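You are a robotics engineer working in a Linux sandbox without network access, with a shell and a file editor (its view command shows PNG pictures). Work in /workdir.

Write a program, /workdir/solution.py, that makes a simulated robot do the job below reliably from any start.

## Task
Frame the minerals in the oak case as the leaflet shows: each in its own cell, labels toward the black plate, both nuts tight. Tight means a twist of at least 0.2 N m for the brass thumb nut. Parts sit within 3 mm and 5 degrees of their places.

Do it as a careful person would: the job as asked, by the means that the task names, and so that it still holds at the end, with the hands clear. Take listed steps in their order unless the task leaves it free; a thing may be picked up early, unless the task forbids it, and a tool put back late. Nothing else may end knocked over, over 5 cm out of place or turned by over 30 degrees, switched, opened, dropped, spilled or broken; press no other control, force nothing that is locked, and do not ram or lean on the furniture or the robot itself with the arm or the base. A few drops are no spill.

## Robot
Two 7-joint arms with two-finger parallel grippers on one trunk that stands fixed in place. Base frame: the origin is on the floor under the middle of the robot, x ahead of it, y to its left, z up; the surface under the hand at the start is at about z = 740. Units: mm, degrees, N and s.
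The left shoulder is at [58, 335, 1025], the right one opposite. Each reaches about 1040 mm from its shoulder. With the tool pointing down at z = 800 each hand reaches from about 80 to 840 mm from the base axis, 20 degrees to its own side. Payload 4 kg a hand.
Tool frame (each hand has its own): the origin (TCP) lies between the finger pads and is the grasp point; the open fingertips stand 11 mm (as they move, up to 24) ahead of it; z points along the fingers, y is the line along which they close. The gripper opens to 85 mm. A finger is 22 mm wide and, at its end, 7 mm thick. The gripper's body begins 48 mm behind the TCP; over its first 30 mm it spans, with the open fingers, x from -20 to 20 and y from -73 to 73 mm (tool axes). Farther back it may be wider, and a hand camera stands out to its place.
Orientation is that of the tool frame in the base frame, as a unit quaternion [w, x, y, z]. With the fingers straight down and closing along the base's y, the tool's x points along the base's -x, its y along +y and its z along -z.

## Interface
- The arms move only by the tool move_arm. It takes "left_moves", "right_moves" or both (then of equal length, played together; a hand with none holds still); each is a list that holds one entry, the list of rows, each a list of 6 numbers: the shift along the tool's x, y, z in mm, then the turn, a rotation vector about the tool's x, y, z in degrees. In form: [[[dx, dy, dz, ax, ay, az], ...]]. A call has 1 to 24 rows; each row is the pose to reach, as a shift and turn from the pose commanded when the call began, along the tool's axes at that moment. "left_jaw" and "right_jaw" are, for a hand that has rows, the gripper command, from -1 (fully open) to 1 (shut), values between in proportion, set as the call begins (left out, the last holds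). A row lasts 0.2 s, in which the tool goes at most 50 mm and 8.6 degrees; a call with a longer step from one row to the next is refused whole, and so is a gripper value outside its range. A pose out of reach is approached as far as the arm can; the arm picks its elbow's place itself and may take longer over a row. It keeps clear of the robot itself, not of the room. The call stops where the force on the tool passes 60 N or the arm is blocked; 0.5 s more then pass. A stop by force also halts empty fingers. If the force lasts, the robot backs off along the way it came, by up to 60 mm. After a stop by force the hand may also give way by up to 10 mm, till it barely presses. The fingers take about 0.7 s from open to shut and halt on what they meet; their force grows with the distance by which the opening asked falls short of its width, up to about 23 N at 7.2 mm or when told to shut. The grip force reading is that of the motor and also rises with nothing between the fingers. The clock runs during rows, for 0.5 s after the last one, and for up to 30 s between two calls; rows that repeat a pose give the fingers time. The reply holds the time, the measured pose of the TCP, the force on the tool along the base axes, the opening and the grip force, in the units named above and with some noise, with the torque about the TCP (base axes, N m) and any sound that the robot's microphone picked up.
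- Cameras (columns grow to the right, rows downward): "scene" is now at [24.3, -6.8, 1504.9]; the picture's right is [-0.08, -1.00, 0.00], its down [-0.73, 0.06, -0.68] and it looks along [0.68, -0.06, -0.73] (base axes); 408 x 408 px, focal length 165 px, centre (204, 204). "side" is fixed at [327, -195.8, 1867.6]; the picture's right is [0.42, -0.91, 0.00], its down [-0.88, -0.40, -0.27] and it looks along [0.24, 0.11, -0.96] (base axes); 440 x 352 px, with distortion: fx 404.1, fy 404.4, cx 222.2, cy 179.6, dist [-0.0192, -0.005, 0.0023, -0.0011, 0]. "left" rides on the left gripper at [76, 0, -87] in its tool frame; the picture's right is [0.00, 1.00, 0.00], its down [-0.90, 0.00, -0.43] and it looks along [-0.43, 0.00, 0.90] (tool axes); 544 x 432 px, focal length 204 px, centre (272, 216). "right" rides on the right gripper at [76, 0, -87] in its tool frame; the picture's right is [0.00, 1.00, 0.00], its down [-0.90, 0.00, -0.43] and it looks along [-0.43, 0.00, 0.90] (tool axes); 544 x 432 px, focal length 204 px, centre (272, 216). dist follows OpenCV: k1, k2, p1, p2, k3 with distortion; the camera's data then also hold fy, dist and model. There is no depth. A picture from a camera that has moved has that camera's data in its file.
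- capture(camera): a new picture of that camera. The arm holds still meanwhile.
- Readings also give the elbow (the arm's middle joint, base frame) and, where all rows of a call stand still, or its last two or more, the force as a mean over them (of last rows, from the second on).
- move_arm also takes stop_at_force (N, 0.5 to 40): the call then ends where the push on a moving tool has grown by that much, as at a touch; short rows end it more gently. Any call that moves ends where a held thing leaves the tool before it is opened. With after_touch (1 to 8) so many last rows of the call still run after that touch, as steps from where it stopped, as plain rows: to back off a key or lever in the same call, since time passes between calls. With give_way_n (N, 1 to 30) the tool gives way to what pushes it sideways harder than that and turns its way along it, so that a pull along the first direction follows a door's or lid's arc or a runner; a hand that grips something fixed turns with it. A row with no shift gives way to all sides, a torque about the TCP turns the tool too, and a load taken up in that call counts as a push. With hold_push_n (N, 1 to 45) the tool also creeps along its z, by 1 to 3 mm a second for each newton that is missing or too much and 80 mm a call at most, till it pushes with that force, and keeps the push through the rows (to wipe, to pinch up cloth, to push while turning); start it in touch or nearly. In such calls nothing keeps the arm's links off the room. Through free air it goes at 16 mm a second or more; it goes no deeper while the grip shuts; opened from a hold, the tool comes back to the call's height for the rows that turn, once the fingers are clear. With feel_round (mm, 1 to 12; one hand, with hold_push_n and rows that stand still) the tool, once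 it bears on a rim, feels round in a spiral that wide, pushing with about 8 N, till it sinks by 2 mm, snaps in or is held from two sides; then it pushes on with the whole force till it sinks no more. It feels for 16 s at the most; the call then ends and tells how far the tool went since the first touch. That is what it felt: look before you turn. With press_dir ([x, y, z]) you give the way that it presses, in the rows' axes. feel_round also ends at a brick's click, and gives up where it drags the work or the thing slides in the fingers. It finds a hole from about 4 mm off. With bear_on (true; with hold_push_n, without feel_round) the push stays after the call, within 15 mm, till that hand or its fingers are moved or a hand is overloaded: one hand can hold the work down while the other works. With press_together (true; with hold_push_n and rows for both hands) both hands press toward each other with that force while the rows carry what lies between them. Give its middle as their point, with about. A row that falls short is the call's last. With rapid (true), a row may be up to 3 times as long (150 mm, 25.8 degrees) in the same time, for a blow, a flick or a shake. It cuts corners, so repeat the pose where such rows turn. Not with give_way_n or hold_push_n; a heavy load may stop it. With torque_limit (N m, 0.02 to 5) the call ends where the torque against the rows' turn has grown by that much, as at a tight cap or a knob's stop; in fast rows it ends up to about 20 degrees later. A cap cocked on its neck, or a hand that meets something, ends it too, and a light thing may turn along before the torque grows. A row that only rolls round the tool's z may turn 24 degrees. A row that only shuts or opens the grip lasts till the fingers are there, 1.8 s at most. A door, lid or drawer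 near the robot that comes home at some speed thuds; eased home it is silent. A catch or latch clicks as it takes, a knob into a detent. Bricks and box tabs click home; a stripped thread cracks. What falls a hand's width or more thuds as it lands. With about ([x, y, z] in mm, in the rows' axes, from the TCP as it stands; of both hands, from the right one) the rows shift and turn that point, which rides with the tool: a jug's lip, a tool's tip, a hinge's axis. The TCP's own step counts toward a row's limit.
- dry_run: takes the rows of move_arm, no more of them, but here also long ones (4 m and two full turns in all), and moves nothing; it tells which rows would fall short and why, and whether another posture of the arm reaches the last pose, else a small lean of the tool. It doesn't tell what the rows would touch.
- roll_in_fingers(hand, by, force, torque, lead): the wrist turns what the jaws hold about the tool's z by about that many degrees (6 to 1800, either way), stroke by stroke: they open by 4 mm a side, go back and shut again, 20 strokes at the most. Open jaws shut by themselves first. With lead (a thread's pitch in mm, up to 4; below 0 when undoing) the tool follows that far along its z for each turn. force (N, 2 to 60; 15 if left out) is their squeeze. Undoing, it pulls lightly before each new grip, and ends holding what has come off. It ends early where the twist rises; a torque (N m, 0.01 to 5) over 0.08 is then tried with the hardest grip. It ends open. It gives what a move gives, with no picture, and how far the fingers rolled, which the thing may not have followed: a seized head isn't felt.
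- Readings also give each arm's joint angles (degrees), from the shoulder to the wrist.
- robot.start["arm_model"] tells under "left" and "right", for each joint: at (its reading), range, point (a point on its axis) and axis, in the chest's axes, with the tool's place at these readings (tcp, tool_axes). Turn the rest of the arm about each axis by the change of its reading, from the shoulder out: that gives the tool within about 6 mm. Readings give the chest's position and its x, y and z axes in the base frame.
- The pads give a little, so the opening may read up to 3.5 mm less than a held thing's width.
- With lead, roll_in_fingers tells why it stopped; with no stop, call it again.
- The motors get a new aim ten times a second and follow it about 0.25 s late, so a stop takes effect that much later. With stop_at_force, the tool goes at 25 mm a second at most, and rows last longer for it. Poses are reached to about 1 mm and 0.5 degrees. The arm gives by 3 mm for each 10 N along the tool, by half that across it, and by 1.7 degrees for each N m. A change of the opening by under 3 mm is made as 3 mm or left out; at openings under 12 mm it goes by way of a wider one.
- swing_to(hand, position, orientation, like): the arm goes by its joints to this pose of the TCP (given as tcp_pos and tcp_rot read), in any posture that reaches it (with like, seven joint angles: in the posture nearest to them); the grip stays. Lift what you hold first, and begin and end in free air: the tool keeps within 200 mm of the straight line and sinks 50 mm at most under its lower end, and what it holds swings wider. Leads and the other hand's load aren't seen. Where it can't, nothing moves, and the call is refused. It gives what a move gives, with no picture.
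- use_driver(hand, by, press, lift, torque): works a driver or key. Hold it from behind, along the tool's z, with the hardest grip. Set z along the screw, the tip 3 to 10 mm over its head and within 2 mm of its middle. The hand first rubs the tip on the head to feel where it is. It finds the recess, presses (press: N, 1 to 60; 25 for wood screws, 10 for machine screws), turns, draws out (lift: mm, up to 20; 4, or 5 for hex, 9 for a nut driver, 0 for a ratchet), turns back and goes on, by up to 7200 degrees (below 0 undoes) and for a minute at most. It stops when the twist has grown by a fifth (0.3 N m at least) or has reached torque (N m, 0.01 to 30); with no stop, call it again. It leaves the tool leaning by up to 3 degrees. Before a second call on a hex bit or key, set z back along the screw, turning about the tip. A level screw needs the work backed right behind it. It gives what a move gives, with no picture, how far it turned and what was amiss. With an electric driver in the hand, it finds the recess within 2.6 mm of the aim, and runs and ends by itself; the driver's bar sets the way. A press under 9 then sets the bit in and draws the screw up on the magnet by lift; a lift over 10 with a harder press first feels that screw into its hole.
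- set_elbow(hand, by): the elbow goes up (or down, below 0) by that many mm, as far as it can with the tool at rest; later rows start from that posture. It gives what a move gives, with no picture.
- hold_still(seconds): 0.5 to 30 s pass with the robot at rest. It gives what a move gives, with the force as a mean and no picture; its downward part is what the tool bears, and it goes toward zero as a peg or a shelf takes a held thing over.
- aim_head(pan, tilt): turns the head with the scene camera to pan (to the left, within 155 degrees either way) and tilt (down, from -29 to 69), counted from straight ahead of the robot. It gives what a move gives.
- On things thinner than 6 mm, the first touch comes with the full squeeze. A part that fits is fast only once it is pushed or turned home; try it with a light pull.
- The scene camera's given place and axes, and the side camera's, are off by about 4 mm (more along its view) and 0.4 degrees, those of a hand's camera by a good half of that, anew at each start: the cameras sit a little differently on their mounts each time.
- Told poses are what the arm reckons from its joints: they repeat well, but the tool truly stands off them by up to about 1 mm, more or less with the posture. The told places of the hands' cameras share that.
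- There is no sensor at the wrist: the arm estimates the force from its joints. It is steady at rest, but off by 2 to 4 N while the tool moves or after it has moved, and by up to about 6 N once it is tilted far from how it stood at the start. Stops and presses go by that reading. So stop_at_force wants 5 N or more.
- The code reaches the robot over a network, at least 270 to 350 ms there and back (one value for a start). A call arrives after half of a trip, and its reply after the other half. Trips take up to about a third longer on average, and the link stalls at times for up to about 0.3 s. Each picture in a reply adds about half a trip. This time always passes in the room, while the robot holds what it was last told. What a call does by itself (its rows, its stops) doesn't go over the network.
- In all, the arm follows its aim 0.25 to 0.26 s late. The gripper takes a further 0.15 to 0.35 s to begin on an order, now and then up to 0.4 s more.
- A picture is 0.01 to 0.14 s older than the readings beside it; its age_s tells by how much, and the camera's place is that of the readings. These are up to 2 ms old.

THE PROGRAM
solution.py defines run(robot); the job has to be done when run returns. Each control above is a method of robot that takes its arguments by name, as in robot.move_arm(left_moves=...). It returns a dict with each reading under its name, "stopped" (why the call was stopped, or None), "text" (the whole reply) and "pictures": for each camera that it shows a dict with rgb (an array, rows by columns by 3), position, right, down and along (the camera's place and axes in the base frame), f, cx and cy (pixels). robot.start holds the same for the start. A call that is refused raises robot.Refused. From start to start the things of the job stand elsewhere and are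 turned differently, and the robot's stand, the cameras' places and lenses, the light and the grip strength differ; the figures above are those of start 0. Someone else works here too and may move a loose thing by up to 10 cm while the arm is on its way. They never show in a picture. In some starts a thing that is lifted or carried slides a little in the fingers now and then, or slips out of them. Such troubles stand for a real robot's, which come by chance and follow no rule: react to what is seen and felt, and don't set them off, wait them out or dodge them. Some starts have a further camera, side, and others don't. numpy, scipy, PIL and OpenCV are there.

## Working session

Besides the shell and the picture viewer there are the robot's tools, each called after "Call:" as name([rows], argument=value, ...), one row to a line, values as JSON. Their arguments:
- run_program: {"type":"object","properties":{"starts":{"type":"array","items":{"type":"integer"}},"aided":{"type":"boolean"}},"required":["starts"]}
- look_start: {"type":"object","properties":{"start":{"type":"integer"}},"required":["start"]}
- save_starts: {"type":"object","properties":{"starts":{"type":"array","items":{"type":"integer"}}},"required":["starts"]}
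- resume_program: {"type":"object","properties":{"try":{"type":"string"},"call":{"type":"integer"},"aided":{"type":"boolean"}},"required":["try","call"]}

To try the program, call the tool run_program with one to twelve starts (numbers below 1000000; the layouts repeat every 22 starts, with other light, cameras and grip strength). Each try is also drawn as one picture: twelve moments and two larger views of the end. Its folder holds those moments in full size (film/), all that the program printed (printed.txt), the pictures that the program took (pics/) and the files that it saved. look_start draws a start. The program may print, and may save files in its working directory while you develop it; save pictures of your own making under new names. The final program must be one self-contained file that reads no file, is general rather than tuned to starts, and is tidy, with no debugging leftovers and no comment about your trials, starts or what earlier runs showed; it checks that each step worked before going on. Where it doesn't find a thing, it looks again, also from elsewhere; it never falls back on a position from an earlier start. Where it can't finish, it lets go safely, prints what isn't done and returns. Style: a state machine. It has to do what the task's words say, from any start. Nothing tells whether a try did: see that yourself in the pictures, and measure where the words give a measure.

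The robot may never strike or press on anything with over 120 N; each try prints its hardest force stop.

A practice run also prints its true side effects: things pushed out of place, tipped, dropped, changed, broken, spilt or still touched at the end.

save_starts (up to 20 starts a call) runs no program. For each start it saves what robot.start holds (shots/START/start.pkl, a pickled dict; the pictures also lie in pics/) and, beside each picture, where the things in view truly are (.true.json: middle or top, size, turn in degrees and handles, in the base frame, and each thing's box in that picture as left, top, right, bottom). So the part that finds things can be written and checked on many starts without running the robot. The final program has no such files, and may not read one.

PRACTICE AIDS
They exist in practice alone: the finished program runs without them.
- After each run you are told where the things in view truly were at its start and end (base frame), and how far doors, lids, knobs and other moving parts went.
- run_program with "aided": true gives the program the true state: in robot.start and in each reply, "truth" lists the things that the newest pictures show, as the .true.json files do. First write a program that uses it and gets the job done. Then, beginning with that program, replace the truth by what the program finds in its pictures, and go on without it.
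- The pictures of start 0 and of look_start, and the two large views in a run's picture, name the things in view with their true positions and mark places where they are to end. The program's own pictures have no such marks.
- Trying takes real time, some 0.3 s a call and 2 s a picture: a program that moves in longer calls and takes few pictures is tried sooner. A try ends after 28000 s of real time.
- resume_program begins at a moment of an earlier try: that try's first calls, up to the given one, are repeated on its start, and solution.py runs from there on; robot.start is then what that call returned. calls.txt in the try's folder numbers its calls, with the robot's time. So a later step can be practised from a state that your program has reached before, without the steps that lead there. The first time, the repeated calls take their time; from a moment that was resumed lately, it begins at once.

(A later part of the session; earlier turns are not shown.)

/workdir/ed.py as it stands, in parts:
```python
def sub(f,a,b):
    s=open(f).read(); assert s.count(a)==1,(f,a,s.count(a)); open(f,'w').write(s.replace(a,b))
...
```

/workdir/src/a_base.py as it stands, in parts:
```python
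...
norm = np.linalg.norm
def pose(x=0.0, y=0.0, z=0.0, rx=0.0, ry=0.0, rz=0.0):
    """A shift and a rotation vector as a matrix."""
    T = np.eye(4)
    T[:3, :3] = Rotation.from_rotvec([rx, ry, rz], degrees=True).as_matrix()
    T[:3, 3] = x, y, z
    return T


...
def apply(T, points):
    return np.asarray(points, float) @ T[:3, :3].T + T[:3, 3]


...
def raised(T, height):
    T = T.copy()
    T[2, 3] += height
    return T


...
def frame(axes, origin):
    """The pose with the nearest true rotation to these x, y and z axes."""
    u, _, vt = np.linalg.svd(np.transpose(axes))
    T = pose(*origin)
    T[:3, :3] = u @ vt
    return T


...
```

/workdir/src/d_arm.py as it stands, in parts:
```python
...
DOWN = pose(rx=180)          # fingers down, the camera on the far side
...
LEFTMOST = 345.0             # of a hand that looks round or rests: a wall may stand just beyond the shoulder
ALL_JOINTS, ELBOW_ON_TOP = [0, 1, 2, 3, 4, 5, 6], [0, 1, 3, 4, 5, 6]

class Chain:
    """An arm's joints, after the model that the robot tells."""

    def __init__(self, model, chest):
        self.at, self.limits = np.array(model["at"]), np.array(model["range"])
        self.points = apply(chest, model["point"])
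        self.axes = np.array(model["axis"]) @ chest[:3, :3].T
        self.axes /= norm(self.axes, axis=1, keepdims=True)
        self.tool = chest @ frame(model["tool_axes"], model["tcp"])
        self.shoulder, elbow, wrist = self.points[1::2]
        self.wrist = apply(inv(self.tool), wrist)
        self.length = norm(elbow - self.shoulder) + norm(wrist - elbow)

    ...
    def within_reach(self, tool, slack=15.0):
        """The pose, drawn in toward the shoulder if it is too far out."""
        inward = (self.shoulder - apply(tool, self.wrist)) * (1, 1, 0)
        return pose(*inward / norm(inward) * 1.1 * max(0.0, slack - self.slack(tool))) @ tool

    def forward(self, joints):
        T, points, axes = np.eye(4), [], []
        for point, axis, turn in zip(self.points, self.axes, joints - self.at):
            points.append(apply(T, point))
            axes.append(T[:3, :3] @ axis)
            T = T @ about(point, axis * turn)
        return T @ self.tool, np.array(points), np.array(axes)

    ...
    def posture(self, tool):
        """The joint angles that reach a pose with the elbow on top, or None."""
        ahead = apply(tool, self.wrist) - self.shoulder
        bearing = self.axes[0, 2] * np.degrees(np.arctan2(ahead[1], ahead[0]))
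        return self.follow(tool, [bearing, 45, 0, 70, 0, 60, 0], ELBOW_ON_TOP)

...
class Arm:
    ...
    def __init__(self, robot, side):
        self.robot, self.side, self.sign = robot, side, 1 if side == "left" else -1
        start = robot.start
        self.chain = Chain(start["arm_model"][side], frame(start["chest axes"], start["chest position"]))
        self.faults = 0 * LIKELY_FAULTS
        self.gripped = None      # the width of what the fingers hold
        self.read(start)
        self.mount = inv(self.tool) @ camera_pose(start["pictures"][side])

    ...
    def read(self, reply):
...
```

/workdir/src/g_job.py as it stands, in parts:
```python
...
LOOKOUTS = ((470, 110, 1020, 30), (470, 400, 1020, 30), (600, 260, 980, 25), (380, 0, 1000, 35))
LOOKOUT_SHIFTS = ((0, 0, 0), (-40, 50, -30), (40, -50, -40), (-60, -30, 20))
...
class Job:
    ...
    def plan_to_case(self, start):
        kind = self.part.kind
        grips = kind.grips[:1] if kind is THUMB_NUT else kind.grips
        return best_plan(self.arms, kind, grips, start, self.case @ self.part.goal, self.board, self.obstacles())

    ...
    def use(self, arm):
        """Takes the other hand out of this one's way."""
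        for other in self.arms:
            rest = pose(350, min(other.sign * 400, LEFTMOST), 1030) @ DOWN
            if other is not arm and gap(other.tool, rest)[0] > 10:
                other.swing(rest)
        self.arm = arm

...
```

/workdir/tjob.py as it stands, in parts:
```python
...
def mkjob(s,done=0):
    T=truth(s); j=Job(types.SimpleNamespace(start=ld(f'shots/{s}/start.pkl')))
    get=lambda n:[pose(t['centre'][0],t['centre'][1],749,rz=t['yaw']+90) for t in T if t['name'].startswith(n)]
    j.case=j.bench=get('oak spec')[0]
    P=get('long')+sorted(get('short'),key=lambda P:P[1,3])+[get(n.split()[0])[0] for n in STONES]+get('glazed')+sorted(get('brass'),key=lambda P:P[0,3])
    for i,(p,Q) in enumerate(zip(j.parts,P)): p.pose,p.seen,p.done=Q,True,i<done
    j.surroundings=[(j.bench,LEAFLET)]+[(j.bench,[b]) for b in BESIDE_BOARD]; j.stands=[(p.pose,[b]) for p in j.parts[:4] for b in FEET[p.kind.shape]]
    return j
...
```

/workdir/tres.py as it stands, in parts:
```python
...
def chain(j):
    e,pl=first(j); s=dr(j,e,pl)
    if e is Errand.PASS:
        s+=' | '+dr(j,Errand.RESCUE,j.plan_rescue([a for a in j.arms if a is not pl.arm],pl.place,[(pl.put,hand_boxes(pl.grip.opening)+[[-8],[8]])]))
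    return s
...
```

```bash
cd /workdir && tail -c +28700 src/g_job.py; cat build.py; cat devlog.py
```

```text
 if closed else (CASE, 0.0)

    def look_round(self, spot):
        """Views of a spot on the board from several sides, by the nearer hand."""
        self.use(min(self.arms, key=lambda arm: norm(spot - arm.chain.shoulder[:2])))
        arm, views = self.arm, []
        ahead = spot - arm.chain.shoulder[:2]
        arm.jaws(FULLY_OPEN)
        for turn, back, pitch in ((-85, 110, 25), (-25, 170, 25), (0, 10, 0), (25, 170, 25), (85, 110, 25)):
            bearing = np.degrees(np.arctan2(ahead[1], ahead[0])) + turn
            tool = arm.chain.within_reach(pose(*spot, self.board, rz=bearing) @ pose(-back, 0, 160, ry=-pitch) @ DOWN)
            arm.swing(drawn_clear(arm, tool, self.surroundings))
            views.append(arm.look())
        return views

    def find_fallen(self, views, spot):
        """Where the views show the part near the spot, the clearest find first."""
        part, found = self.part, []
        for merit, share, T, shape in locate(views, part.kind.tumbled, np.r_[spot, self.board], self.bench, self.obstacles()):
            if share > 0.5 and inside(apply(T, shape.lattice((0.2, 0.5, 0.8))), self.other_parts(), 5).mean() < 0.6:
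                if part.kind is SPECIMEN and shows_stone(views, T, STONES[part.name]):
                    merit *= 1.3
                found.append(Find(merit, share, stood_up(T) if shape in FEET else T, shape))
        return sorted(found, key=lambda find: -find.merit)

    def recognise(self, views, tile):
        """Puts right which specimen a tile is and where its label lies. Tells whether both were as thought."""
        loose = [part for part in self.parts if part.kind is SPECIMEN and not part.done]
        turn = label_turn(views, tile)
        tile = tile @ pose(rz=turn)
        owner = loose[unlike_stones(views, [tile], [STONES[part.name] for part in loose]).argmin()]
        self.part.pose, self.part.seen = owner.pose, owner.seen
        owner.pose, owner.seen = tile, True
        return owner is self.part and turn == 0

    def search_case(self, views):
        """Finds the case anywhere on the bench; each view is asked by itself, as the cameras may still be off."""
        shape, height = self.landmark()
        (_, T), = guesses(views, shape, self.board + height, 180, 1)
        T, _ = fit(views, shape, T, (3, 3, 0, 0, 0, 3))
        if np.median([fit([view], shape, T, (4, 4, 4, 0, 0, 3), (8, 5, 3, 1.5))[1] for view in views]) < 0.72:
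            return False
        before = 0.0 if self.case is None else yaw_of(self.case)
        self.case = pose(*T[:2, 3], self.board, rz=before + wrap(yaw_of(T) - before, 180))
        return True

    def refit_case(self, views, blockers, spread=(1.5, 1.5, 0.4, 0, 0, 0.4), reaches=(5, 3, 1.5)):
        shape, height = self.landmark()
        seen, share = fit(views, shape, at_height(self.case, self.board + height), spread, reaches, blockers)
        if share > 0.55:
            self.case = raised(seen, -height)
        return share > 0.55

    def see_part(self, reaches=(8, 5, 3, 1.5)):
        """Measures how the part lies in the fingers."""
        view, kind = self.arm.look(), self.part.kind
        pads = apply(inv(self.held), (fingertip(self.plan.grip.width) - 6) * Z)
        seen, share = fit([view], kind.shape, view.tool @ self.held, kind.play, reaches, self.obstacles(), pads)
        if share > 0.3:
            self.held = inv(view.tool) @ seen
        return view

    def see_both(self, close=False):
        """Measures the case, and the held part if it shows against it, in one picture. Tells whether the case is there."""
        view = self.arm.look() if self.part.kind is SPECIMEN else self.see_part()
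        blockers = [(view.tool @ self.held, self.part.kind.shape.boxes)]
        if close:
            return self.refit_case([view], blockers, (1, 1, 0.4, 0, 0, 0.3), (3, 1.5))
        return self.refit_case([view], blockers)

    def sits_right(self, views):
        """Whether the views show the part in its place."""
        kind = self.part.kind
        if kind is not GLAZED:
            self.refit_case(views, [])
        seat = self.case @ self.part.goal
        shape, turn = LABEL if kind is SPECIMEN else kind.shape, kind is not THUMB_NUT
        seen, share = fit(views, shape, seat, (1.5, 1.5, 1, turn, turn, 2 * turn), blockers=self.obstacles())
        return share > 0.55 and np.abs(apply(inv(seat) @ seen, kind.marks) - kind.marks).max() < 3.5


def run(robot):
    Job(robot).run()
"""build.py [final] [stop=N] [from=RUNDIR:CALL]"""
import sys,glob,re,pickle,base64
opt=dict(a.split('=') if '=' in a else (a,1) for a in sys.argv[1:])
s=''.join(open(f).read() for f in sorted(glob.glob('src/*.py')))
if 'final' not in opt:
    states='survey calibrate find_parts choose approach grasp carry recover align insert start_nut tighten set_aside release verify withdraw set_in draw_out lift seek approach_fallen push hand_over tick_off'.split()
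    states+=[x for x in re.findall(r'return self\.(\w+)$',s,re.M) if x not in states and f'def {x}(self):' in s and x!='report']
    st=None
    if 'from' in opt:
        d,n=opt['from'].split(':'); s0,K=pickle.load(open(d+'/kept.pkl','rb')); st=base64.b64encode(pickle.dumps({**K[int(n)],'start':s0}))
    s+=f'\nSTATES={sorted(set(states))}\nSTOP={opt.get("stop",0)}\nSTATE={st!r}\nDROP={opt.get("drop","{}")}\nLAY={opt.get("lay","{}")}\nLIMIT={opt.get("limit",3300)}\nSKIP={opt.get("skip","()")}\n'+open('devlog.py').read()
import symtable,builtins
def undefined(s):
    top=symtable.symtable(s,'s','exec'); known={x.get_name() for x in top.get_symbols() if x.is_assigned() or x.is_imported() or x.is_namespace()}|set(dir(builtins))|{'JOB'}; out=set(); used=set()
    def walk(t):
        for x in t.get_symbols():
            if x.is_referenced() and x.is_global():
                used.add(x.get_name())
                if x.get_name() not in known: out.add((t.get_name(),x.get_name()))
        for c in t.get_children(): walk(c)
    walk(top)
    attrs=set(re.findall(r'self\.(\w+)',s)); defined=set(re.findall(r'def (\w+)',s))|{a for l in s.split('\n') if re.search(r'[^=<>!]= ',l) for a in re.findall(r'self\.(\w+)',l.rsplit(' = ',1)[0])}|{'grip','place'}
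    print('undefined',out,attrs-defined,'unused',known-used-set(dir(builtins))-{'run','JOB'},{d for d in re.findall(r'    def (\w+)',s) if len(re.findall(r'\b'+d+r'\b',s))<2}-{'__getattr__'})
undefined(s)
compile(s,'s','exec'); open('solution.py','w').write(s); print(len(s.split('\n')),'lines')


# ---- development logging ----
import pickle, time, traceback, sys, base64
np.set_printoptions(suppress=True, precision=2, linewidth=220)
PICS=[]; _F=open('log.txt','w'); _T0=time.time()
def log(*a): print(*a,file=_F,flush=True)
class Spy:
    def __init__(s, robot, n=0): s.r=robot; s.start=robot.start; s.Refused=robot.Refused; s.n=n; s.last=robot.start
    def __getattr__(s, name):
        f=getattr(s.r,name)
        def g(**kw):
            try: rep=f(**kw)
            except s.Refused as e: log('  REFUSED',name,e,{k:v for k,v in kw.items() if 'moves' not in k}); raise
            s.n+=1; s.last=rep
            if name!='capture':
                side=kw.get('hand') or ('left' if 'left_moves' in kw else 'right'); fr=sys._getframe(1); who=[]
                while fr and len(who)<3:
                    if fr.f_code.co_name not in('play','move','shift','run','state','traced','try_swing'): who.append(fr.f_code.co_name)
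                    if fr.f_code.co_name=='traced': break
                    fr=fr.f_back
                w,x,y,z=rep[side+'_tcp_rot']; rot=(Rotation.from_quat([x,y,z,w])*Rotation.from_matrix(DOWN[:3,:3])).as_rotvec(degrees=True)
                extra=[l[:110] for l in rep['text'].split('\n') if l.startswith(('sound','fingers rolled')) or l.split(':')[0] not in rep]
                log(f'  #{s.n}','<'.join(who),side[0],rep['time'],np.array(rep[side+'_tcp_pos']),rot.round(1),'F',np.array(rep[side+'_ft_force']),'w',rep[side+'_gripper_width'],rep[side+'_finger_force'],np.array(rep[side+'_joint angles']).round().astype(int),(rep['stopped'] or '').replace('the force on the tool changed by as much as was asked','TOUCH').split('; the commanded')[0][:110],extra or '')
            return rep
        return g
_look=Arm.look
def look(a):
    v=_look(a); v.id=len(PICS)
    PICS.append(dict(tag=JOB.tag,side=a.side,rgb=v.rgb.astype(np.uint8),tool=v.tool,mount=inv(v.tool)@v.camera,joints=a.joints,w=a.opening,n=a.robot.n,fits=[],truth=a.robot.last.get('truth'),f=v.f))
    return v
Arm.look=look
NAMES={id(globals()[n]):n for n in('CASE','TILE','LABEL','FRONT','NUT','LONG_DIVIDER','SHORT_DIVIDER','LYING_LONG','LYING_SHORT','TUMBLED_TILE','TUMBLED_NUT')}
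_fit=fit
def fit(views,shape,T,spread,reaches=(5,3,1.5),blockers=(),centre=(0,0,0)):
    Q,sh=_fit(views,shape,T,spread,reaches,blockers,centre); who=sys._getframe(1).f_code.co_name
    if who not in('search','<listcomp>','best_fit','search_case','locate','<genexpr>'): note(who,views,shape,T,Q,sh,blockers)
    return Q,sh
_best=best_fit
def best_fit(views,shape,T,spread,reaches=(5,3,1.5),blockers=()):
    Q,sh=_best(views,shape,T,spread,reaches,blockers)
    if len(views)==1 and shape is not CASE: note('best',views,shape,T,Q,sh,blockers)
    return Q,sh
def true(g,Q):
    T=[t for t in g['truth'] or [] if JOB.part.name.split()[-1][:4] in t['name'] and JOB.part.name[:4] in t['name']]
    if not T: return ''
    t=min(T,key=lambda t:norm(t['centre']-Q[:3,3])); return f" TRUE tilt {t.get('tilt')} foot {t['foot_top_z'][0]-755:.0f} yaw {wrap(t['yaw']+90-yaw_of(Q),90):.0f}"
def note(who,views,shape,T,Q,sh,blockers):
    v=views[-1]; PICS[v.id]['fits'].append((NAMES[id(shape)],T,Q,sh,list(blockers),who)); more=''
    if JOB.held is not None and shape is JOB.part.kind.shape: more=f'inhand {six(JOB.plan.grip.hand@inv(v.tool)@Q)} seat {six(inv(JOB.case@JOB.seat)@Q)}'+true(PICS[v.id],Q)
    else: more=f'at {six(Q)[[0,1,2,5]]}'
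    log(f'    pic{v.id} {who} {NAMES[id(shape)]} share {sh:.2f} n {Match(v,shape,Q,1.5,blockers).expected} d {six(inv(T)@Q)} {more}')
_loc=locate
def locate(views,shapes,spot,bench,obs):
    r=sorted(_loc(views,shapes,spot,bench,obs),key=lambda e:-e.merit); T=[t for v in views for t in PICS[v.id]['truth'] or [] if JOB.part.name.split()[-1][:4] in t['name'] and JOB.part.name[:4] in t['name']]
    PICS[views[0].id]['locate']=(spot,obs,[(m,sh,Q,NAMES[id(s)]) for m,sh,Q,s in r[:6]],JOB.other_parts())
    for m,sh,Q,s in r[:2]:
        more=''
        if T:
            c=apply(Q,(0,0,T[0]['size'][2]/2)); t=min(T,key=lambda t:norm(t['centre']-c)); more=f"TRUE err {c-t['centre']} tilt {t.get('tilt')}"
        log(f'    pic{views[0].id} locate {NAMES[id(s)]} merit {m:.0f} share {sh:.2f} at {(inv(JOB.case)@Q)[:3,3].round()} lean {lean_of(Q):.0f} {more}')
    for m,sh,Q,s in r[:1]:
        for v in views: PICS[v.id]['fits'].append((NAMES[id(s)],Q,Q,sh,list(obs),'locate'))
    return r
_cal=calibrate
def calibrate(arms,views,shape,T):
    r=_cal(arms,views,shape,T); log('    cal',six(r),*[a.faults for a in arms],round(agreement(views,shape,r),2))
    for v in views: PICS[v.id].update(told=(PICS[v.id]['tool'],PICS[v.id]['mount']),tool=v.tool,mount=inv(v.tool)@v.camera)
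    return r
def trace(name):
    f=getattr(Job,name)
    def traced(self):
        self.tag=f'{name} {self.part.name if self.part else ""}'; log(f'{self.tag} [{time.time()-_T0:.0f}s]')
        if name=='choose': keep(self)
        if name=='choose' and time.time()-_T0>LIMIT: raise Stuck('dev time limit')
        try: r=f(self)
        except Slipped: log('  SLIPPED'); raise
        except Stuck as e: log('  STUCK',e); raise
        except Exception: log(traceback.format_exc()); print(traceback.format_exc()[-900:]); raise
        if name in('choose','hand_over','draw_out') and r.__name__ in('approach','approach_fallen','carry'):
            H=self.plan.grip.hand; log(f'  PLAN {self.part.name} {self.arm.side} aside {self.errand.name} w {self.plan.grip.width}/{self.plan.grip.opening} cost {self.plan.cost:.1f} tip {apply(H,(0,0,fingertip(self.plan.grip.width)))} pitch {np.degrees(np.arcsin(H[2,0])):.0f} tilt {gap(pose(),self.plan.grip.tilt)[1]:.0f} lean {lean_of(self.plan.pick@DOWN):.0f}>{lean_of(self.plan.put@DOWN):.0f} to {six(inv(self.case)@self.plan.place).round()} yaw pick {yaw_of(self.plan.pick):.0f} put {yaw_of(self.plan.place@H):.0f} slack {self.arm.chain.slack(self.plan.pick):.0f} {self.arm.chain.slack(self.plan.place@H):.0f}')
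        if name=='find_parts': log('  case',six(self.case)[[0,1,2,5]],*[f'\n    {p.name} {None if not p.seen else six(p.pose)[[0,1,5]]}' for p in self.parts if not p.done])
        return r
    traced.__name__=name; setattr(Job,name,traced)
for _n in STATES: trace(_n)
def keep(j):
    st=dict(n=j.robot.n,board=j.board,case=j.case,feet=(j.surroundings,j.stands),area=j.bench,lost=j.lost_at,mounts=[(a.mount,a.faults,a.chain.__dict__) for a in j.arms],parts=[(p.pose,p.done,p.seen) for p in j.parts])
    KEPT[j.robot.n]=st
KEPT={}
_play=Arm.play; RNG=np.random.default_rng()
def play(a,rows,opening=None,**o):
    j=JOB; i=j.parts.index(j.part) if j.part else -1
    if i in LAY and j.held is not None and j.tag.startswith('carry'):
        x,y,z,yaw,roll=LAY.pop(i); a.move(a.chain.within_reach(raised(a.tool,70)),step=15); T=j.case@pose(x,y,z,rz=yaw)@pose(ry=roll)
        T=max([T@pose(rz=t)@inv(j.held) for t in j.part.kind.turns],key=lambda T:min(30,a.chain.slack(T))-gap(T,a.tool)[1]/30)
        a.go(a.chain.within_reach(raised(T,max(0,110-z)))); a.move(T,step=12,stop_at_force=8); log('  DROP lay')
        a.jaws(a.opening+30); _play(a,np.zeros((3,6))); a.move(backed(a.tool,45),step=12); a.jaws(0); return
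    if DROP.get(i) and j.held is not None and j.tag.startswith('carry') and j.errand is Errand.FIT:
        far=norm((a.tool[:3,:3]@np.asarray(rows[-1][:3]))[:2])>45; f=DROP[i][0]
        if (f<0)!=far:
            del DROP[i][0]; k=max(1,min(len(rows)-1,int(abs(f)*(len(rows)-2*far)))); _play(a,rows[:k]); log('  DROP',f)
            _play(a,[six(inv(pose(*rows[k-1]))@pose(*r)) for r in rows[k:k+3]],a.opening+14); _play(a,np.zeros((2,6))); _play(a,np.zeros((5,6)),0); return
    _play(a,rows,opening,**o)
Arm.play=play
def verdict(robot):
    T=robot.r.capture(camera='scene').get('truth')
    if not T: return
    c=next(t for t in T if 'case' in t['name']); C=pose(*c['centre'][:2],749,rz=c['yaw']+90); bad=[]
    for p in parts_in_order():
        G_=C@p.goal; U=[t for t in T if p.name.split()[-1][:4] in t['name'] and p.name[:4] in t['name']]
        if not U: bad.append(p.name+' unseen'); continue
        t=min(U,key=lambda t:norm(t['centre']-G_[:3,3])); e=norm(np.r_[t['centre'][:2],t['foot_top_z'][0]]-G_[:3,3]); y=wrap(t['yaw']+90-yaw_of(G_),360 if p.kind is SPECIMEN else 180)*(p.kind is not THUMB_NUT)
        if e>2.9 or abs(y)>4 or t['tilt']>4: bad.append(f'{p.name} {e:.0f}mm {y:.0f}deg')
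    s='VERDICT '+('OK' if not bad else 'BAD '+', '.join(bad[:4])); print(s); log(s)
def run(robot):
    global JOB
    st=pickle.loads(base64.b64decode(STATE)) if STATE else None
    robot=Spy(robot,st['n'] if st else 0)
    if st:
        now=robot.hold_still(seconds=.5) if 0 else robot.r.hold_still(seconds=.5); robot.n+=1
        robot.start={**st['start'],**{k:v for k,v in now.items() if k not in('pictures','chest axes','chest position')}}
    JOB=Job(robot); JOB.tag=''
    global DROP,LAY,SKIP,STOP
    h=int(round(robot.start['pictures']['scene']['position'][2]*10))
    DROP,LAY,SKIP,STOP=[v[h%len(v)] if isinstance(v,list) else v for v in(DROP,LAY,SKIP,STOP)]
    if isinstance(DROP,int): DROP={int(i):[-RNG.uniform(.3,1) if RNG.random()<.2 else RNG.uniform(.1,1)] for i in RNG.choice(15,DROP,replace=False,p=np.array([1.5]+[1]*11+[1.5,1.5,1.5])/17)}
    DROP={i:[(RNG.uniform(*f) if isinstance(f,tuple) else f) for f in (fs if isinstance(fs,list) else [fs])] for i,fs in DROP.items()}
    if SKIP:
        fp=JOB.find_parts
        def find():
            r=fp()
            for i in SKIP:
                p=JOB.parts[i]
                if not p.done: p.done=True; p.goal=inv(JOB.case)@(p.pose if p.pose is not None else pose())
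            return r
        JOB.find_parts=find
    if st:
        for a,(t,m,c) in zip(JOB.arms,st['mounts']): a.mount,a.faults=t,m; a.chain.__dict__.update(c)
        JOB.board,JOB.case,(JOB.surroundings,JOB.stands),JOB.bench=st['board'],st['case'],st['feet'],st['area']
        JOB.lost_at=st['lost']
        for p,(P,d,sn) in zip(JOB.parts,st['parts']): p.pose,p.done,p.seen=P,d,sn
        first=JOB.survey
        def once(): del JOB.survey; return JOB.choose
        JOB.survey=once
    if STOP:
        choose=JOB.choose
        JOB.choose=lambda: JOB.withdraw if sum(p.done for p in JOB.parts)>=STOP else choose()
    try: JOB.run()
    except Exception: log(traceback.format_exc()); print(traceback.format_exc()[-1500:])
    finally:
        try: verdict(robot)
        except Exception as e: print('no verdict',repr(e)[:80])
        for p in PICS: p['rgb']=cv2.imencode('.jpg',p['rgb'],[cv2.IMWRITE_JPEG_QUALITY,97,cv2.IMWRITE_JPEG_SAMPLING_FACTOR,cv2.IMWRITE_JPEG_SAMPLING_FACTOR_444])[1]
        pickle.dump(PICS,open('log.pkl','wb'))
        s0={k:v for k,v in robot.start.items() if k in('arm_model','chest axes','chest position')}
        s0['pictures']={k:{q:w for q,w in v.items() if q!='rgb'} for k,v in robot.start['pictures'].items()}
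        pickle.dump((s0,KEPT),open('kept.pkl','wb'))
        print(f'calls {robot.n}, pictures {len(PICS)}, {time.time()-_T0:.0f} s real, tries',[p.tries for p in JOB.parts],'surveys',JOB.surveys)
```

```bash
cd /workdir && cat dev.py ed.py tjob.py lg.py; ls; ls runs 2>/dev/null | tail -30
```

```text
import pickle,glob,json,os
from PIL import Image
for _f in ('a_base.py','b_edges.py','c_parts.py','d_arm.py','e_find.py','e_tumbled.py'):
    if os.path.exists('src/'+_f): exec(compile(open('src/'+_f).read(),_f,'exec'))
campose=camera_pose
a=np.radians(25.48)
NOM=np.eye(4); NOM[:3,:3]=np.c_[[0,1,0],[-np.cos(a),0,-np.sin(a)],[-np.sin(a),0,np.cos(a)]]
NOMS={'left':pose(75.2,.7,-88.1)@NOM,'right':pose(75.0,.4,-87.0)@NOM}
def mkview(p,side,w=85.1,fix=np.zeros(6)):
    v=View(p,lambda:(campose(p)@inv(NOMS[side]),campose(p)@pose(*fix)),w); v.side=side; return v
def logview(g,mount=None):
    v=View(dict(rgb=g['rgb'],f=204.3,cx=272,cy=216),lambda:(g['tool'],g['tool']@(g['mount'] if mount is None else mount)),g['w']); v.side=g['side']; return v
def loadpic(f):
    p=json.load(open(f[:-4]+'.json')); p['rgb']=np.array(Image.open(f).convert('RGB')); return p
def draw(view,items,s=3,crop=None):
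    im=cv2.resize(view.rgb,None,fx=s,fy=s,interpolation=cv2.INTER_CUBIC).clip(0,255).astype(np.uint8)
    for m,T in items:
        if not len(m.points): continue
        r=m.misses(T); uv=view.project(apply(T,m.points))
        for q,e in zip(uv,r):
            cv2.circle(im,tuple(np.round(((q+.5)*s-.5)*8).astype(int)),8,(0,255,0) if abs(e)<.7 else (255,0,0),-1,cv2.LINE_AA,3)
    if crop: im=im[crop[1]*s:crop[3]*s,crop[0]*s:crop[2]*s]
    return im
def sheet(ims,cols,out='v/a.png'):
    h=max(i.shape[0] for i in ims); w=max(i.shape[1] for i in ims)
    W=np.zeros((h*((len(ims)+cols-1)//cols),w*cols,3),np.uint8)
    for k,i in enumerate(ims): W[h*(k//cols):h*(k//cols)+i.shape[0],w*(k%cols):w*(k%cols)+i.shape[1]]=i
    cv2.imwrite(out,W[...,::-1])
def ld(f): return pickle.load(open(f,'rb'))
np.set_printoptions(suppress=True,precision=2,linewidth=200)
def pics(d):
    L=ld(d+'/log.pkl')
    for g in L: g['rgb']=cv2.imdecode(g['rgb'],1)
    return L
def show(d,ids,cols=2,s=2,crop=None,fits=True):
    L=pics(d); ims=[]
    for i in ids:
        g=L[i]; v=logview(g); it=[(Match(v,globals()[n],Q,1.5,b),Q) for n,T,Q,sh,b,who in g['fits']] if fits else []
        im=np.ascontiguousarray(draw(v,it,s,crop)); cv2.putText(im,f"{i} {g['tag']}",(5,20),0,.7,(255,255,0),2); ims.append(im)
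    sheet(ims,cols)
def sub(f,a,b):
    s=open(f).read(); assert s.count(a)==1,(f,a,s.count(a)); open(f,'w').write(s.replace(a,b))
def between(f,a,b,new):
    s=open(f).read(); i=s.index(a); j=s.index(b,i); open(f,'w').write(s[:i]+new+s[j:])
A,B,C,D,E,F,G=['src/'+n+'.py' for n in 'a_base b_edges c_parts d_arm e_find f_plan g_job'.split()]

T_='src/e_tumbled.py'
"""offline Job from truth"""
exec(open('dev.py').read())
for _f in ('f_plan.py','g_job.py'): exec(compile(open('src/'+_f).read(),_f,'exec'))
from truth import truth
import sys,time,types,re
def mkjob(s,done=0):
    T=truth(s); j=Job(types.SimpleNamespace(start=ld(f'shots/{s}/start.pkl')))
    get=lambda n:[pose(t['centre'][0],t['centre'][1],749,rz=t['yaw']+90) for t in T if t['name'].startswith(n)]
    j.case=j.bench=get('oak spec')[0]
    P=get('long')+sorted(get('short'),key=lambda P:P[1,3])+[get(n.split()[0])[0] for n in STONES]+get('glazed')+sorted(get('brass'),key=lambda P:P[0,3])
    for i,(p,Q) in enumerate(zip(j.parts,P)): p.pose,p.seen,p.done=Q,True,i<done
    j.surroundings=[(j.bench,LEAFLET)]+[(j.bench,[b]) for b in BESIDE_BOARD]; j.stands=[(p.pose,[b]) for p in j.parts[:4] for b in FEET[p.kind.shape]]
    return j
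def restore(run,n=None):
    s0,K=ld(f'runs/{run}/kept.pkl'); st=K[n or max(K)]; j=mkjob(0); j.case,j.board,j.bench=st['case'],st['board'],st['area']; j.surroundings,j.stands=st['feet']
    for a,m in zip(j.arms,st['mounts']): a.chain.__dict__.update(m[2])
    for p,(P,dn,sn) in zip(j.parts,st['parts']): p.pose,p.done,p.seen=P,dn,sn
    j.part=next(p for p in j.parts if not p.done); return j
def d(j,pl):
    C=j.case; H=pl.grip.hand; tipp=apply(H,(0,0,fingertip(pl.grip.width)))
    pitch=np.degrees(np.arcsin(H[2,0])); turn=yaw_of(pl.place@H)-yaw_of(C)
    sl=min(pl.arm.chain.slack(pl.pick),pl.arm.chain.slack(raised(pl.put,60)))
    return f"{pl.arm.side[0].upper()}{turn:.0f}/{pitch:.0f}"+(f"y{tipp[1]:.0f}" if abs(tipp[1])>1 else '')+(f't{abs(np.degrees(pl.grip.tilt[0,2])):.0f}' if abs(pl.grip.tilt[0,2])>.01 else '')+(f"s{sl:.0f}" if sl<30 else '')
def first(j): return next((o for o in j.errands() if o[1]),(None,None))
if __name__=='__main__':
  for s in (eval(sys.argv[1]) if sys.argv[1:] else range(22)):
    j=mkjob(s); out=[]; t0=time.time()
    for p in j.parts:
        j.part=p
        for k in range(3):
            e,pl=first(j)
            if pl is None: out.append('NONE'); break
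            if e is Errand.FIT: out.append(d(j,pl)); break
            out.append(f'[{e.name} {d(j,pl)} {apply(inv(j.case),pl.place[:3,3])[:2].round().astype(int)}]'); p.pose=pl.place
        p.done=True
    print(s,' '.join(out).replace('-0','0'),round(time.time()-t0,1),flush=True)
"""lg.py RUN [from-regex] [n] : compact log"""
import sys,re
L=open(f'runs/{sys.argv[1]}/log.txt').read().split('\n')
a=0
if len(sys.argv)>2:
    pat=sys.argv[2]; k=1
    if '@' in pat: pat,k=pat.split('@'); k=int(k)
    a=[i for i,l in enumerate(L) if re.search(pat,l)][k-1]
n=int(sys.argv[3]) if len(sys.argv)>3 else 60
only=sys.argv[4] if len(sys.argv)>4 else None
for l in L[a:a+n]:
    if only and not re.search(only,l): continue
    l=re.sub(r'\[\s*(-?\d+\s+){6}-?\d+\]','',l)
    l=re.sub(r'(\d\.\d)\d',r'\1',l) if 'share' not in l else re.sub(r'(?<!share )(?<![\d.])(-?\d+\.\d)\d',r'\1',l)
    l=re.sub(r'\s+',' ',l).replace('[ ','[').replace(' ]',']').replace('. ',' ').replace('.]',']').replace('-0 ','0 ').replace('-0]','0]')
    print(l[:230])
build.py
cal0.pkl
cal5.pkl
cols.pkl
dev.py
devlog.py
drops.pkl
ed.py
lg.py
m1.py
m3h.py
mkdrops.py
mont.py
okp
old
pics
reach.py
reg.pkl
reg_A.out
reg_B.out
reg_C.out
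reg_D.out
runs
s2cal.pkl
s2g.pkl
s2hover.pkl
s2j.pkl
s2long.pkl
s2n.pkl
sd.py
shots
solution.py
src
st.py
start0
story.py
t.py
t2.py
t2.txt
tb.py
tcol.py
tfalse.py
tfind.py
tiles2.pkl
tjob.py
tkin.py
tl.out
tl.sh
tlie.py
tloc.py
tnat.py
tplan.py
tr.sh
treg.py
tres.py
truth.py
tseek.py
tsur.py
v
x1.py
x2.py
x3.py
x4.py
x5.py
xb.py
xlib.py
043_start206
043_start207
043_start208
043_start209
043_start210
043_start211
044_start200
044_start211
044_start212
044_start213
044_start214
044_start215
044_start216
044_start217
044_start218
044_start219
044_start220
044_start221
045_start222
045_start223
045_start224
045_start225
045_start226
045_start227
045_start228
045_start229
045_start237
045_start238
045_start239
045_start241
```

```bash
cd /workdir && grep -n "itself\|own\|short" runs/045_start224/log.txt | cut -c1-330 | grep -v "short divider" | head -12; python tjob.py > t2.txt; cat t2.txt
```

```text
0 R90/15 R0/25y-17 R0/25y-17 L0/25y-17 L0/0 R0/0 L0/10 [ASIDE L0/0 [-60 210]] R0/0 L0/0 L0/0 L0/0 L0/10 R90/20 R0/0 R0/0 18.5
1 R90/15 R0/25y-17 R0/25y-17 L0/25y-17 L0/0 L0/0 L0/0 L0/5 L0/0 L0/0 L0/0 L0/0 R90/20 R0/0 R0/0 0.2
2 L-90/20 L0/40y-18t7s9 L0/35y-17s10 L0/25y-17s17 L0/0 L0/0 L0/0 L0/5 L0/0 L0/0 L0/0 L0/0 R90/20 [ASIDE R-45/0 [ -75 -195]] L45/0 R0/0 12.2
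3 R90/15 R0/25y-17s30 L0/30y-17 L0/25y-17 L0/0 L0/0 L0/0 L0/10 L0/0 L0/0 L0/0 L0/0 R90/20 R0/0 R0/0 0.2
4 R90/15 R0/25y-17 R0/25y-17 L0/25y-17 L0/0 R0/0 L0/10 R0/10s24 L0/0 L0/0 R0/0 R0/10 R90/20 R0/0 R0/0 0.3
5 R90/15 R0/25y-17 R0/25y-17 L0/25y-17 L0/0 L0/0 L0/0 L0/10 L0/0 L0/0 L0/0 L0/0 R90/20 R0/0 R0/0 0.2
6 R90/15 R0/25y-17 R0/25y-17 L0/25y-17s16 L0/0 R0/0 L0/10 [ASIDE L0/0 [-60 195]] R0/0 L0/0 L0/0 L0/0 L0/10 R90/20 R0/0 R0/0 17.8
7 R90/15 R0/25y-17 L0/30y-17 L0/25y-17 L0/0 R0/0 L0/0 L0/10 L0/0 L0/0 L0/0 L0/5 R90/20 R0/0 R0/0 0.3
8 R90/15 R0/25y-17 R0/25y-17 R0/35y-17t4s11 L0/0 L0/0 L0/10 L0/10 L0/0 L0/10 L0/0 L0/0 R90/20 [ASIDE R45/0 [ -75 -195]] L45/0 R0/0 10.8
9 R90/20 R0/25y-17s17 R0/35y-17s12 L0/25y-17t4s15 L0/0 L0/0 L0/10 L0/10s18 L0/0 L0/0 L0/0 L0/5 R90/20 R0/0s16 R0/0 0.3
10 L-90/15 L0/35y-17s9 L0/25y-17 L0/25y-17 L0/0 L0/0 L0/0 L0/0 L0/0 L0/0 L0/0 L0/0 R90/20 [ASIDE R-45/0 [ -75 -195]] L45/0 R0/0 16.0
11 R90/15 R0/25y-17s13 L0/30y-17 L0/25y-17 L0/0 R0/0 L0/5 L0/10s24 L0/0 L0/0 L0/0 L0/5 R90/20 R0/0 R0/0 0.4
12 R90/15 R0/25y-17 R0/25y-17 L0/25y-17s13 L0/0 R0/0 L0/5 L0/10s24 L0/0 L0/0 L0/0 L0/5 R90/20 R0/0 R0/0 0.4
13 R90/15 R0/25y-17s27 R0/25y-17 R0/35y-17s19 L0/10 R0/0 L0/25 [ASIDE L0/0 [-75 225]] R0/0 L0/0 L0/10 R0/5 R0/20 R90/20 R0/0 R0/0 12.4
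14 R90/15 R0/25y-17s23 R0/25y-17s20 L0/25y-17 L0/0 R0/0 L0/10 L0/10s15 L0/0 L0/0 L0/0 L0/10 R90/20 R0/0 R0/0 0.3
15 R90/15 R0/25y-17 R0/25y-17 L0/25y-17 L0/0 L0/0 L0/0 L0/10 L0/0 L0/0 L0/0 L0/0 R90/20 R0/0 R0/0 0.3
16 R90/15 R0/25y-17 R0/25y-17 R0/35y-17s22 L0/0 L0/0 L0/5 L0/10 L0/0 L0/5 L0/0 L0/0 R90/20 R0/0s27 R0/0 0.3
17 R90/15 R0/25y-17s24 R0/25y-17s26 L0/30y-17s11 L0/0 R0/0 L0/15 [ASIDE L0/0 [-60 195]] R0/0 L0/0 L0/0 L0/5 L0/15 R90/20 R0/0 R0/0 17.6
18 R90/15 R0/25y-17 R0/25y-17 R0/25y-17 L0/0 R0/0 L0/5 L0/10 L0/0 L0/0 L0/0 L0/5 R90/20 R0/0 R0/0 0.3
19 R90/15 R0/25y-17s23 R0/25y-17 L0/30y-17s24 L0/0 R0/0 L0/20 R0/10s18 L0/0 L0/0 R0/0 R0/15 R90/20 R0/0 R0/0 0.3
20 L-90/15 R0/25y-17s15 L0/25y-17 L0/25y-17 L0/0 L0/0 L0/0 L0/0 L0/0 L0/0 L0/0 L0/0 R90/20 R0/0s12 R0/0 0.3
21 R90/15 R0/25y-17 R0/25y-17 R0/35y-17s11 L0/0 R0/0 L0/15 [ASIDE L0/0 [-60 195]] R0/0 L0/0 L0/5 L0/5 L0/15 R90/20 R0/0 R0/0 16.0
```

```bash
cd /workdir && python story.py 045_start224 | head -40; grep -n "PLAN\|REFUSED" runs/045_start224/log.txt | cut -c1-260 | head -50
```

```text
== 045_start224
survey <long  r FIT> OK
<short r FIT> OK
<short r FIT> OK
<short l FIT> OK
<ameth l FIT> OK
<pyrit r FIT> DROP recover survey seek (p65 m394/0.80 [-26 81 44] lean 97; err 1 tilt 97) 
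  <pyrit r RESCUE w8.0/24 lean 13>65 to -60 210> survey <pyrit r FIT> OK
<malac l FIT> OK
<rose  r FIT> !! REFUSED swing_to it found no way there;  !! REFUSED swing_to it found no way there;  recover survey seek (p100 m494/0.93 [-65 401 0] lean 1; err 0 tilt 0) 
  <rose  l RESCUE w27/43 lean 1>0 to -60 225> survey <rose  r FIT> OK
<jaspe l FIT> OK
<lapis l FIT> LEFT recover survey <lapis l FIT> OK
<calci r FIT> OK
<obsid r FIT> OK
<glaze r FIT> DROP recover survey seek (p164 m1704/0.96 [53 -252 10] lean 8; err 1 tilt 8) 
  <glaze r RESCUE w14/30 lean 8>0 to 60 -330> survey <glaze r FIT> OK
<thumb r FIT> OK
<thumb r FIT> OK

45:  PLAN long divider right aside FIT w 4/18 cost 4.9 tip [0.   0.   6.35] pitch 15 tilt 0 lean 15>15 to [ 0.  0.  6.  0.  0. -0.] yaw pick 89 put 89 slack 109 230
86:  PLAN short divider right aside FIT w 4/18 cost 7.0 tip [  0.   -17.     8.15] pitch 25 tilt 0 lean 25>25 to [  0. -62.   6.  -0.  -0. -90.] yaw pick 89 put -1 slack 59 373
131:  PLAN short divider right aside FIT w 4/18 cost 7.0 tip [  0.   -17.     8.15] pitch 25 tilt 0 lean 25>25 to [  0.   0.   6.  -0.  -0. -90.] yaw pick 89 put -1 slack 66 344
179:  PLAN short divider left aside FIT w 4/18 cost 7.0 tip [  0.   -17.     8.15] pitch 25 tilt 0 lean 25>25 to [  0.  62.   6.  -0.  -0. -90.] yaw pick -91 put -1 slack 45 212
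224:  PLAN amethyst left aside FIT w 23/38 cost -0.1 tip [ 4.   0.  10.5] pitch 0 tilt 0 lean 0>0 to [31. 93.  6.  0.  0.  0.] yaw pick 2 put -1 slack 206 87
262:  PLAN pyrite right aside FIT w 23/38 cost -0.1 tip [ 4.   0.  10.5] pitch 0 tilt 0 lean 0>0 to [31. 31.  6.  0.  0. -0.] yaw pick -5 put -1 slack 124 157
323:  PLAN pyrite right aside RESCUE w 8.0/24 cost 5.0 tip [24.26  0.    4.  ] pitch 0 tilt 0 lean 13>65 to [-60. 210.  15.  37.  13. 176.] yaw pick 27 put 109 slack 112 380
376:  PLAN pyrite right aside FIT w 23/38 cost 0.3 tip [ 4.   0.  10.5] pitch 0 tilt 0 lean 0>0 to [31. 31.  6.  0.  0. -0.] yaw pick 179 put -1 slack 139 156
423:  PLAN malachite left aside FIT w 23/38 cost 1.1 tip [ 4.    0.   12.41] pitch 10 tilt 0 lean 10>10 to [ 31. -31.   6.   0.   0.   0.] yaw pick 1 put -1 slack 161 51
460:  PLAN rose quartz right aside FIT w 23/38 cost 2.8 tip [ 4.    0.   12.41] pitch 10 tilt 0 lean 10>10 to [ 31. -93.   6.   0.   0.   0.] yaw pick 4 put -1 slack 23 252
462:  REFUSED swing_to it found no way there; nothing moved {'hand': 'right', 'position': [479.7210169137525, 256.73648990483, 910.0986398789694], 'orientation': [np.float64(-0.0031259090461993565), np.float64(0.99555376215929), np.float64(0.035729303891734156
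466:  REFUSED swing_to it found no way there; nothing moved {'hand': 'right', 'position': [479.7210169137525, 256.73648990483, 910.0986398789695], 'orientation': [np.float64(-0.0031259090461993565), np.float64(0.99555376215929), np.float64(0.03572930389173416)
509:  PLAN rose quartz left aside RESCUE w 27/43 cost 3.5 tip [ 4.   0.  10.5] pitch 0 tilt 0 lean 1>0 to [-60. 225.   0.   0.   0.   0.] yaw pick -86 put -91 slack 290 233
554:  PLAN rose quartz right aside FIT w 23/38 cost -0.1 tip [ 4.   0.  10.5] pitch 0 tilt 0 lean 0>0 to [ 31. -93.   6.   0.   0.   0.] yaw pick -2 put -1 slack 119 196
591:  PLAN jasper left aside FIT w 23/38 cost -0.1 tip [ 4.   0.  10.5] pitch 0 tilt 0 lean 0>0 to [-31.  93.   6.   0.   0.  -0.] yaw pick -3 put -1 slack 159 136
628:  PLAN lapis left aside FIT w 23/38 cost -0.1 tip [ 4.   0.  10.5] pitch 0 tilt 0 lean 0>0 to [-31.  31.   6.   0.   0.   0.] yaw pick 3 put -1 slack 79 97
668:  PLAN lapis left aside FIT w 23/38 cost -0.1 tip [ 4.   0.  10.5] pitch 0 tilt 0 lean 0>0 to [-31.  31.   6.   0.   0.   0.] yaw pick 9 put -1 slack 80 97
705:  PLAN calcite right aside FIT w 23/38 cost -0.0 tip [ 4.   0.  10.5] pitch 0 tilt 0 lean 0>0 to [-31. -31.   6.   0.   0.   0.] yaw pick -6 put -1 slack 58 237
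744:  PLAN obsidian right aside FIT w 23/38 cost 1.4 tip [ 4.    0.   12.41] pitch 10 tilt 0 lean 10>10 to [-31. -93.   6.   0.   0.  -0.] yaw pick -0 put -1 slack 40 311
785:  PLAN glazed front right aside FIT w 14/30 cost 2.0 tip [-67.     0.     8.76] pitch 20 tilt 0 lean 20>20 to [-0.  0. 46.  0.  0. -0.] yaw pick -1 put 89 slack 295 296
836:  PLAN glazed front right aside RESCUE w 14/30 cost 3.9 tip [67.  0.  5.] pitch 0 tilt 0 lean 8>0 to [  60. -330.    0.    0.    0.   90.] yaw pick 25 put -1 slack 198 183
875:  PLAN glazed front right aside FIT w 14/30 cost 2.0 tip [-67.     0.     8.76] pitch 20 tilt 0 lean 20>20 to [ 0. -0. 46.  0.  0. -0.] yaw pick -1 put 89 slack 298 296
914:  PLAN thumb nut right aside FIT w 26.0/44 cost -0.1 tip [0.  0.  4.5] pitch 0 tilt 0 lean 0>0 to [  0. 136.  60.   0.   0.   0.] yaw pick 0 put -1 slack 280 126
950:  PLAN thumb nut right aside FIT w 26.0/44 cost -0.2 tip [0.  0.  4.5] pitch 0 tilt 0 lean 0>0 to [   0. -136.   60.    0.    0.    0.] yaw pick 0 put -1 slack 205 228
```

```bash
cd /workdir && cat > t.py <<'EOF'
from ed import *
sub(D,'''ALL_JOINTS, ELBOW_ON_TOP =''','''RESTS = {"left": (290.0, LEFTMOST, 1030.0), "right": (290.0, -400.0, 1030.0)}
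ALL_JOINTS, ELBOW_ON_TOP =''')
sub(D,'''    def __init__(self, model, chest):
''','''    def __init__(self, model, chest, other_hand):
        self.other_hand = other_hand
''')
sub(D,'''        """The joint angles that reach a pose with the elbow on top, or None."""
        ahead = apply(tool, self.wrist) - self.shoulder
''','''        """The joint angles that reach a pose with the elbow on top and the wrist clear of the resting hand, or None."""
        wrist = apply(tool, self.wrist)
        if norm((wrist - self.other_hand)[:2]) < 125:
            return None
        ahead = wrist - self.shoulder
''')
sub(D,'''        start = robot.start
        self.chain = Chain(start["arm_model"][side], frame(start["chest axes"], start["chest position"]))
''','''        start, other = robot.start, "right" if side == "left" else "left"
        self.chain = Chain(start["arm_model"][side], frame(start["chest axes"], start["chest position"]), RESTS[other] + 20 * X)
''')
sub(G,'''            rest = pose(350, min(other.sign * 400, LEFTMOST), 1030) @ DOWN
''','''            rest = pose(*RESTS[other.side]) @ DOWN
''')
EOF
python t.py; cat > t.py <<'EOF'
exec(open('tjob.py').read().split("if __name__")[0])
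for s in (4,13,19,8,16):
    j=mkjob(s); out=[]
    for p in j.parts[:12]:
        j.part=p; pl=j.plan_to_case(p.pose)
        if pl:
            c=pl.arm.chain
            out.append(f"{pl.arm.side[0]}{min(norm((apply(c.within_reach(raised(T,h)),c.wrist)-c.other_hand)[:2]) for T in (pl.pick,pl.put) for h in (0,125)):.0f}")
        p.done=True
    print(s,*out)
j=mkjob(0)
for a in j.arms:
    T=pose(*RESTS[a.side])@DOWN; q=a.chain.posture(T); print(a.side,q,a.chain.forward(q)[1][3])
    for dx,dy,dz in LOOKOUT_SHIFTS:
        print([a.chain.posture(pose(x + dx, min(a.sign * y + dy, LEFTMOST), z + dz, ry=-pitch) @ DOWN) is not None for x,y,z,pitch in LOOKOUTS])
EOF
python t.py; sed -n 461,468p runs/045_start224/log.txt | cut -c1-400
```

```text
4 r611 r543 r481 l341 l451 r309 l318 r147 l417 l365 r244 r268
13 r662 r577 r518 r443 l420 r375 l271 l418 l334 r293 r298
19 r632 r558 r497 l333 l466 r332 l297 r173 l428 l378 r269 r271
8 r536 r421 r368 r289 l569 l514 l432 l377 l546 l470 l431 l375
16 r543 r439 r383 r305 l537 l481 l413 l345 l513 l445 l398 l343
right [-17.21  -7.76   0.   116.7    0.    71.06  17.23] [   3.94 -318.28 1441.48]
[True, True, True, True]
[True, True, True, True]
[True, True, True, True]
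[True, True, True, True]
left [ -4.11  -9.22   0.   117.85   0.    71.38   4.1 ] [  -7.6   330.49 1439.95]
[True, True, True, True]
[True, True, True, True]
[True, True, True, True]
[True, True, True, True]
approach rose quartz [1253s]
  REFUSED swing_to it found no way there; nothing moved {'hand': 'right', 'position': [479.7210169137525, 256.73648990483, 910.0986398789694], 'orientation': [np.float64(-0.0031259090461993565), np.float64(0.99555376215929), np.float64(0.035729303891734156), np.float64(0.0870996681195219)], 'like': [57.75225358297142, 62.71648131885906, 0.0, 27.782815899657326, 8.088595312176064, 83.59021711894417
  #339 swing<approach r 865.9 [ 382.5 -235.8 1000.1] [-0.  -2.7  0.7] F [ 1.8 -1.  -0.3] w 30.3 0.1 [ 15   5  -1 110   1  62 -17]  
  #340 swing<approach r 868.1 [414.9 -72.2 970. ] [ 0.3 -4.9  1.9] F [ 0.5  0.  -1.1] w 30.3 0.1 [ 38  19   0  98   3  58 -38]  
  #341 swing<approach r 870.2 [447.7  92.8 940.3] [ 0.1 -7.5  2.8] F [1.  1.1 1.2] w 30.3 0.0 [ 50  37   0  74   6  64 -50]  
  REFUSED swing_to it found no way there; nothing moved {'hand': 'right', 'position': [479.7210169137525, 256.73648990483, 910.0986398789695], 'orientation': [np.float64(-0.0031259090461993565), np.float64(0.99555376215929), np.float64(0.03572930389173416), np.float64(0.08709966811952188)], 'like': [57.75225358297143, 62.716481318859145, 0.0, 27.7828158996572, 8.08859531217607, 83.59021711894421, 
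  #342 swing<approach r 874.1 [477.8 257.6 910.4] [  0.6 -10.2   4.7] F [-0.5  1.5  1.7] w 30.3 0.1 [ 53  64 -23  28  29  84 -60]  
  #343 jaws<approach r 876.3 [477.9 257.4 910.5] [  0.6 -10.2   4.7] F [-0.5  1.5  1.5] w 38.4 0.0 [ 53  64 -23  29  29  84 -60]  
```

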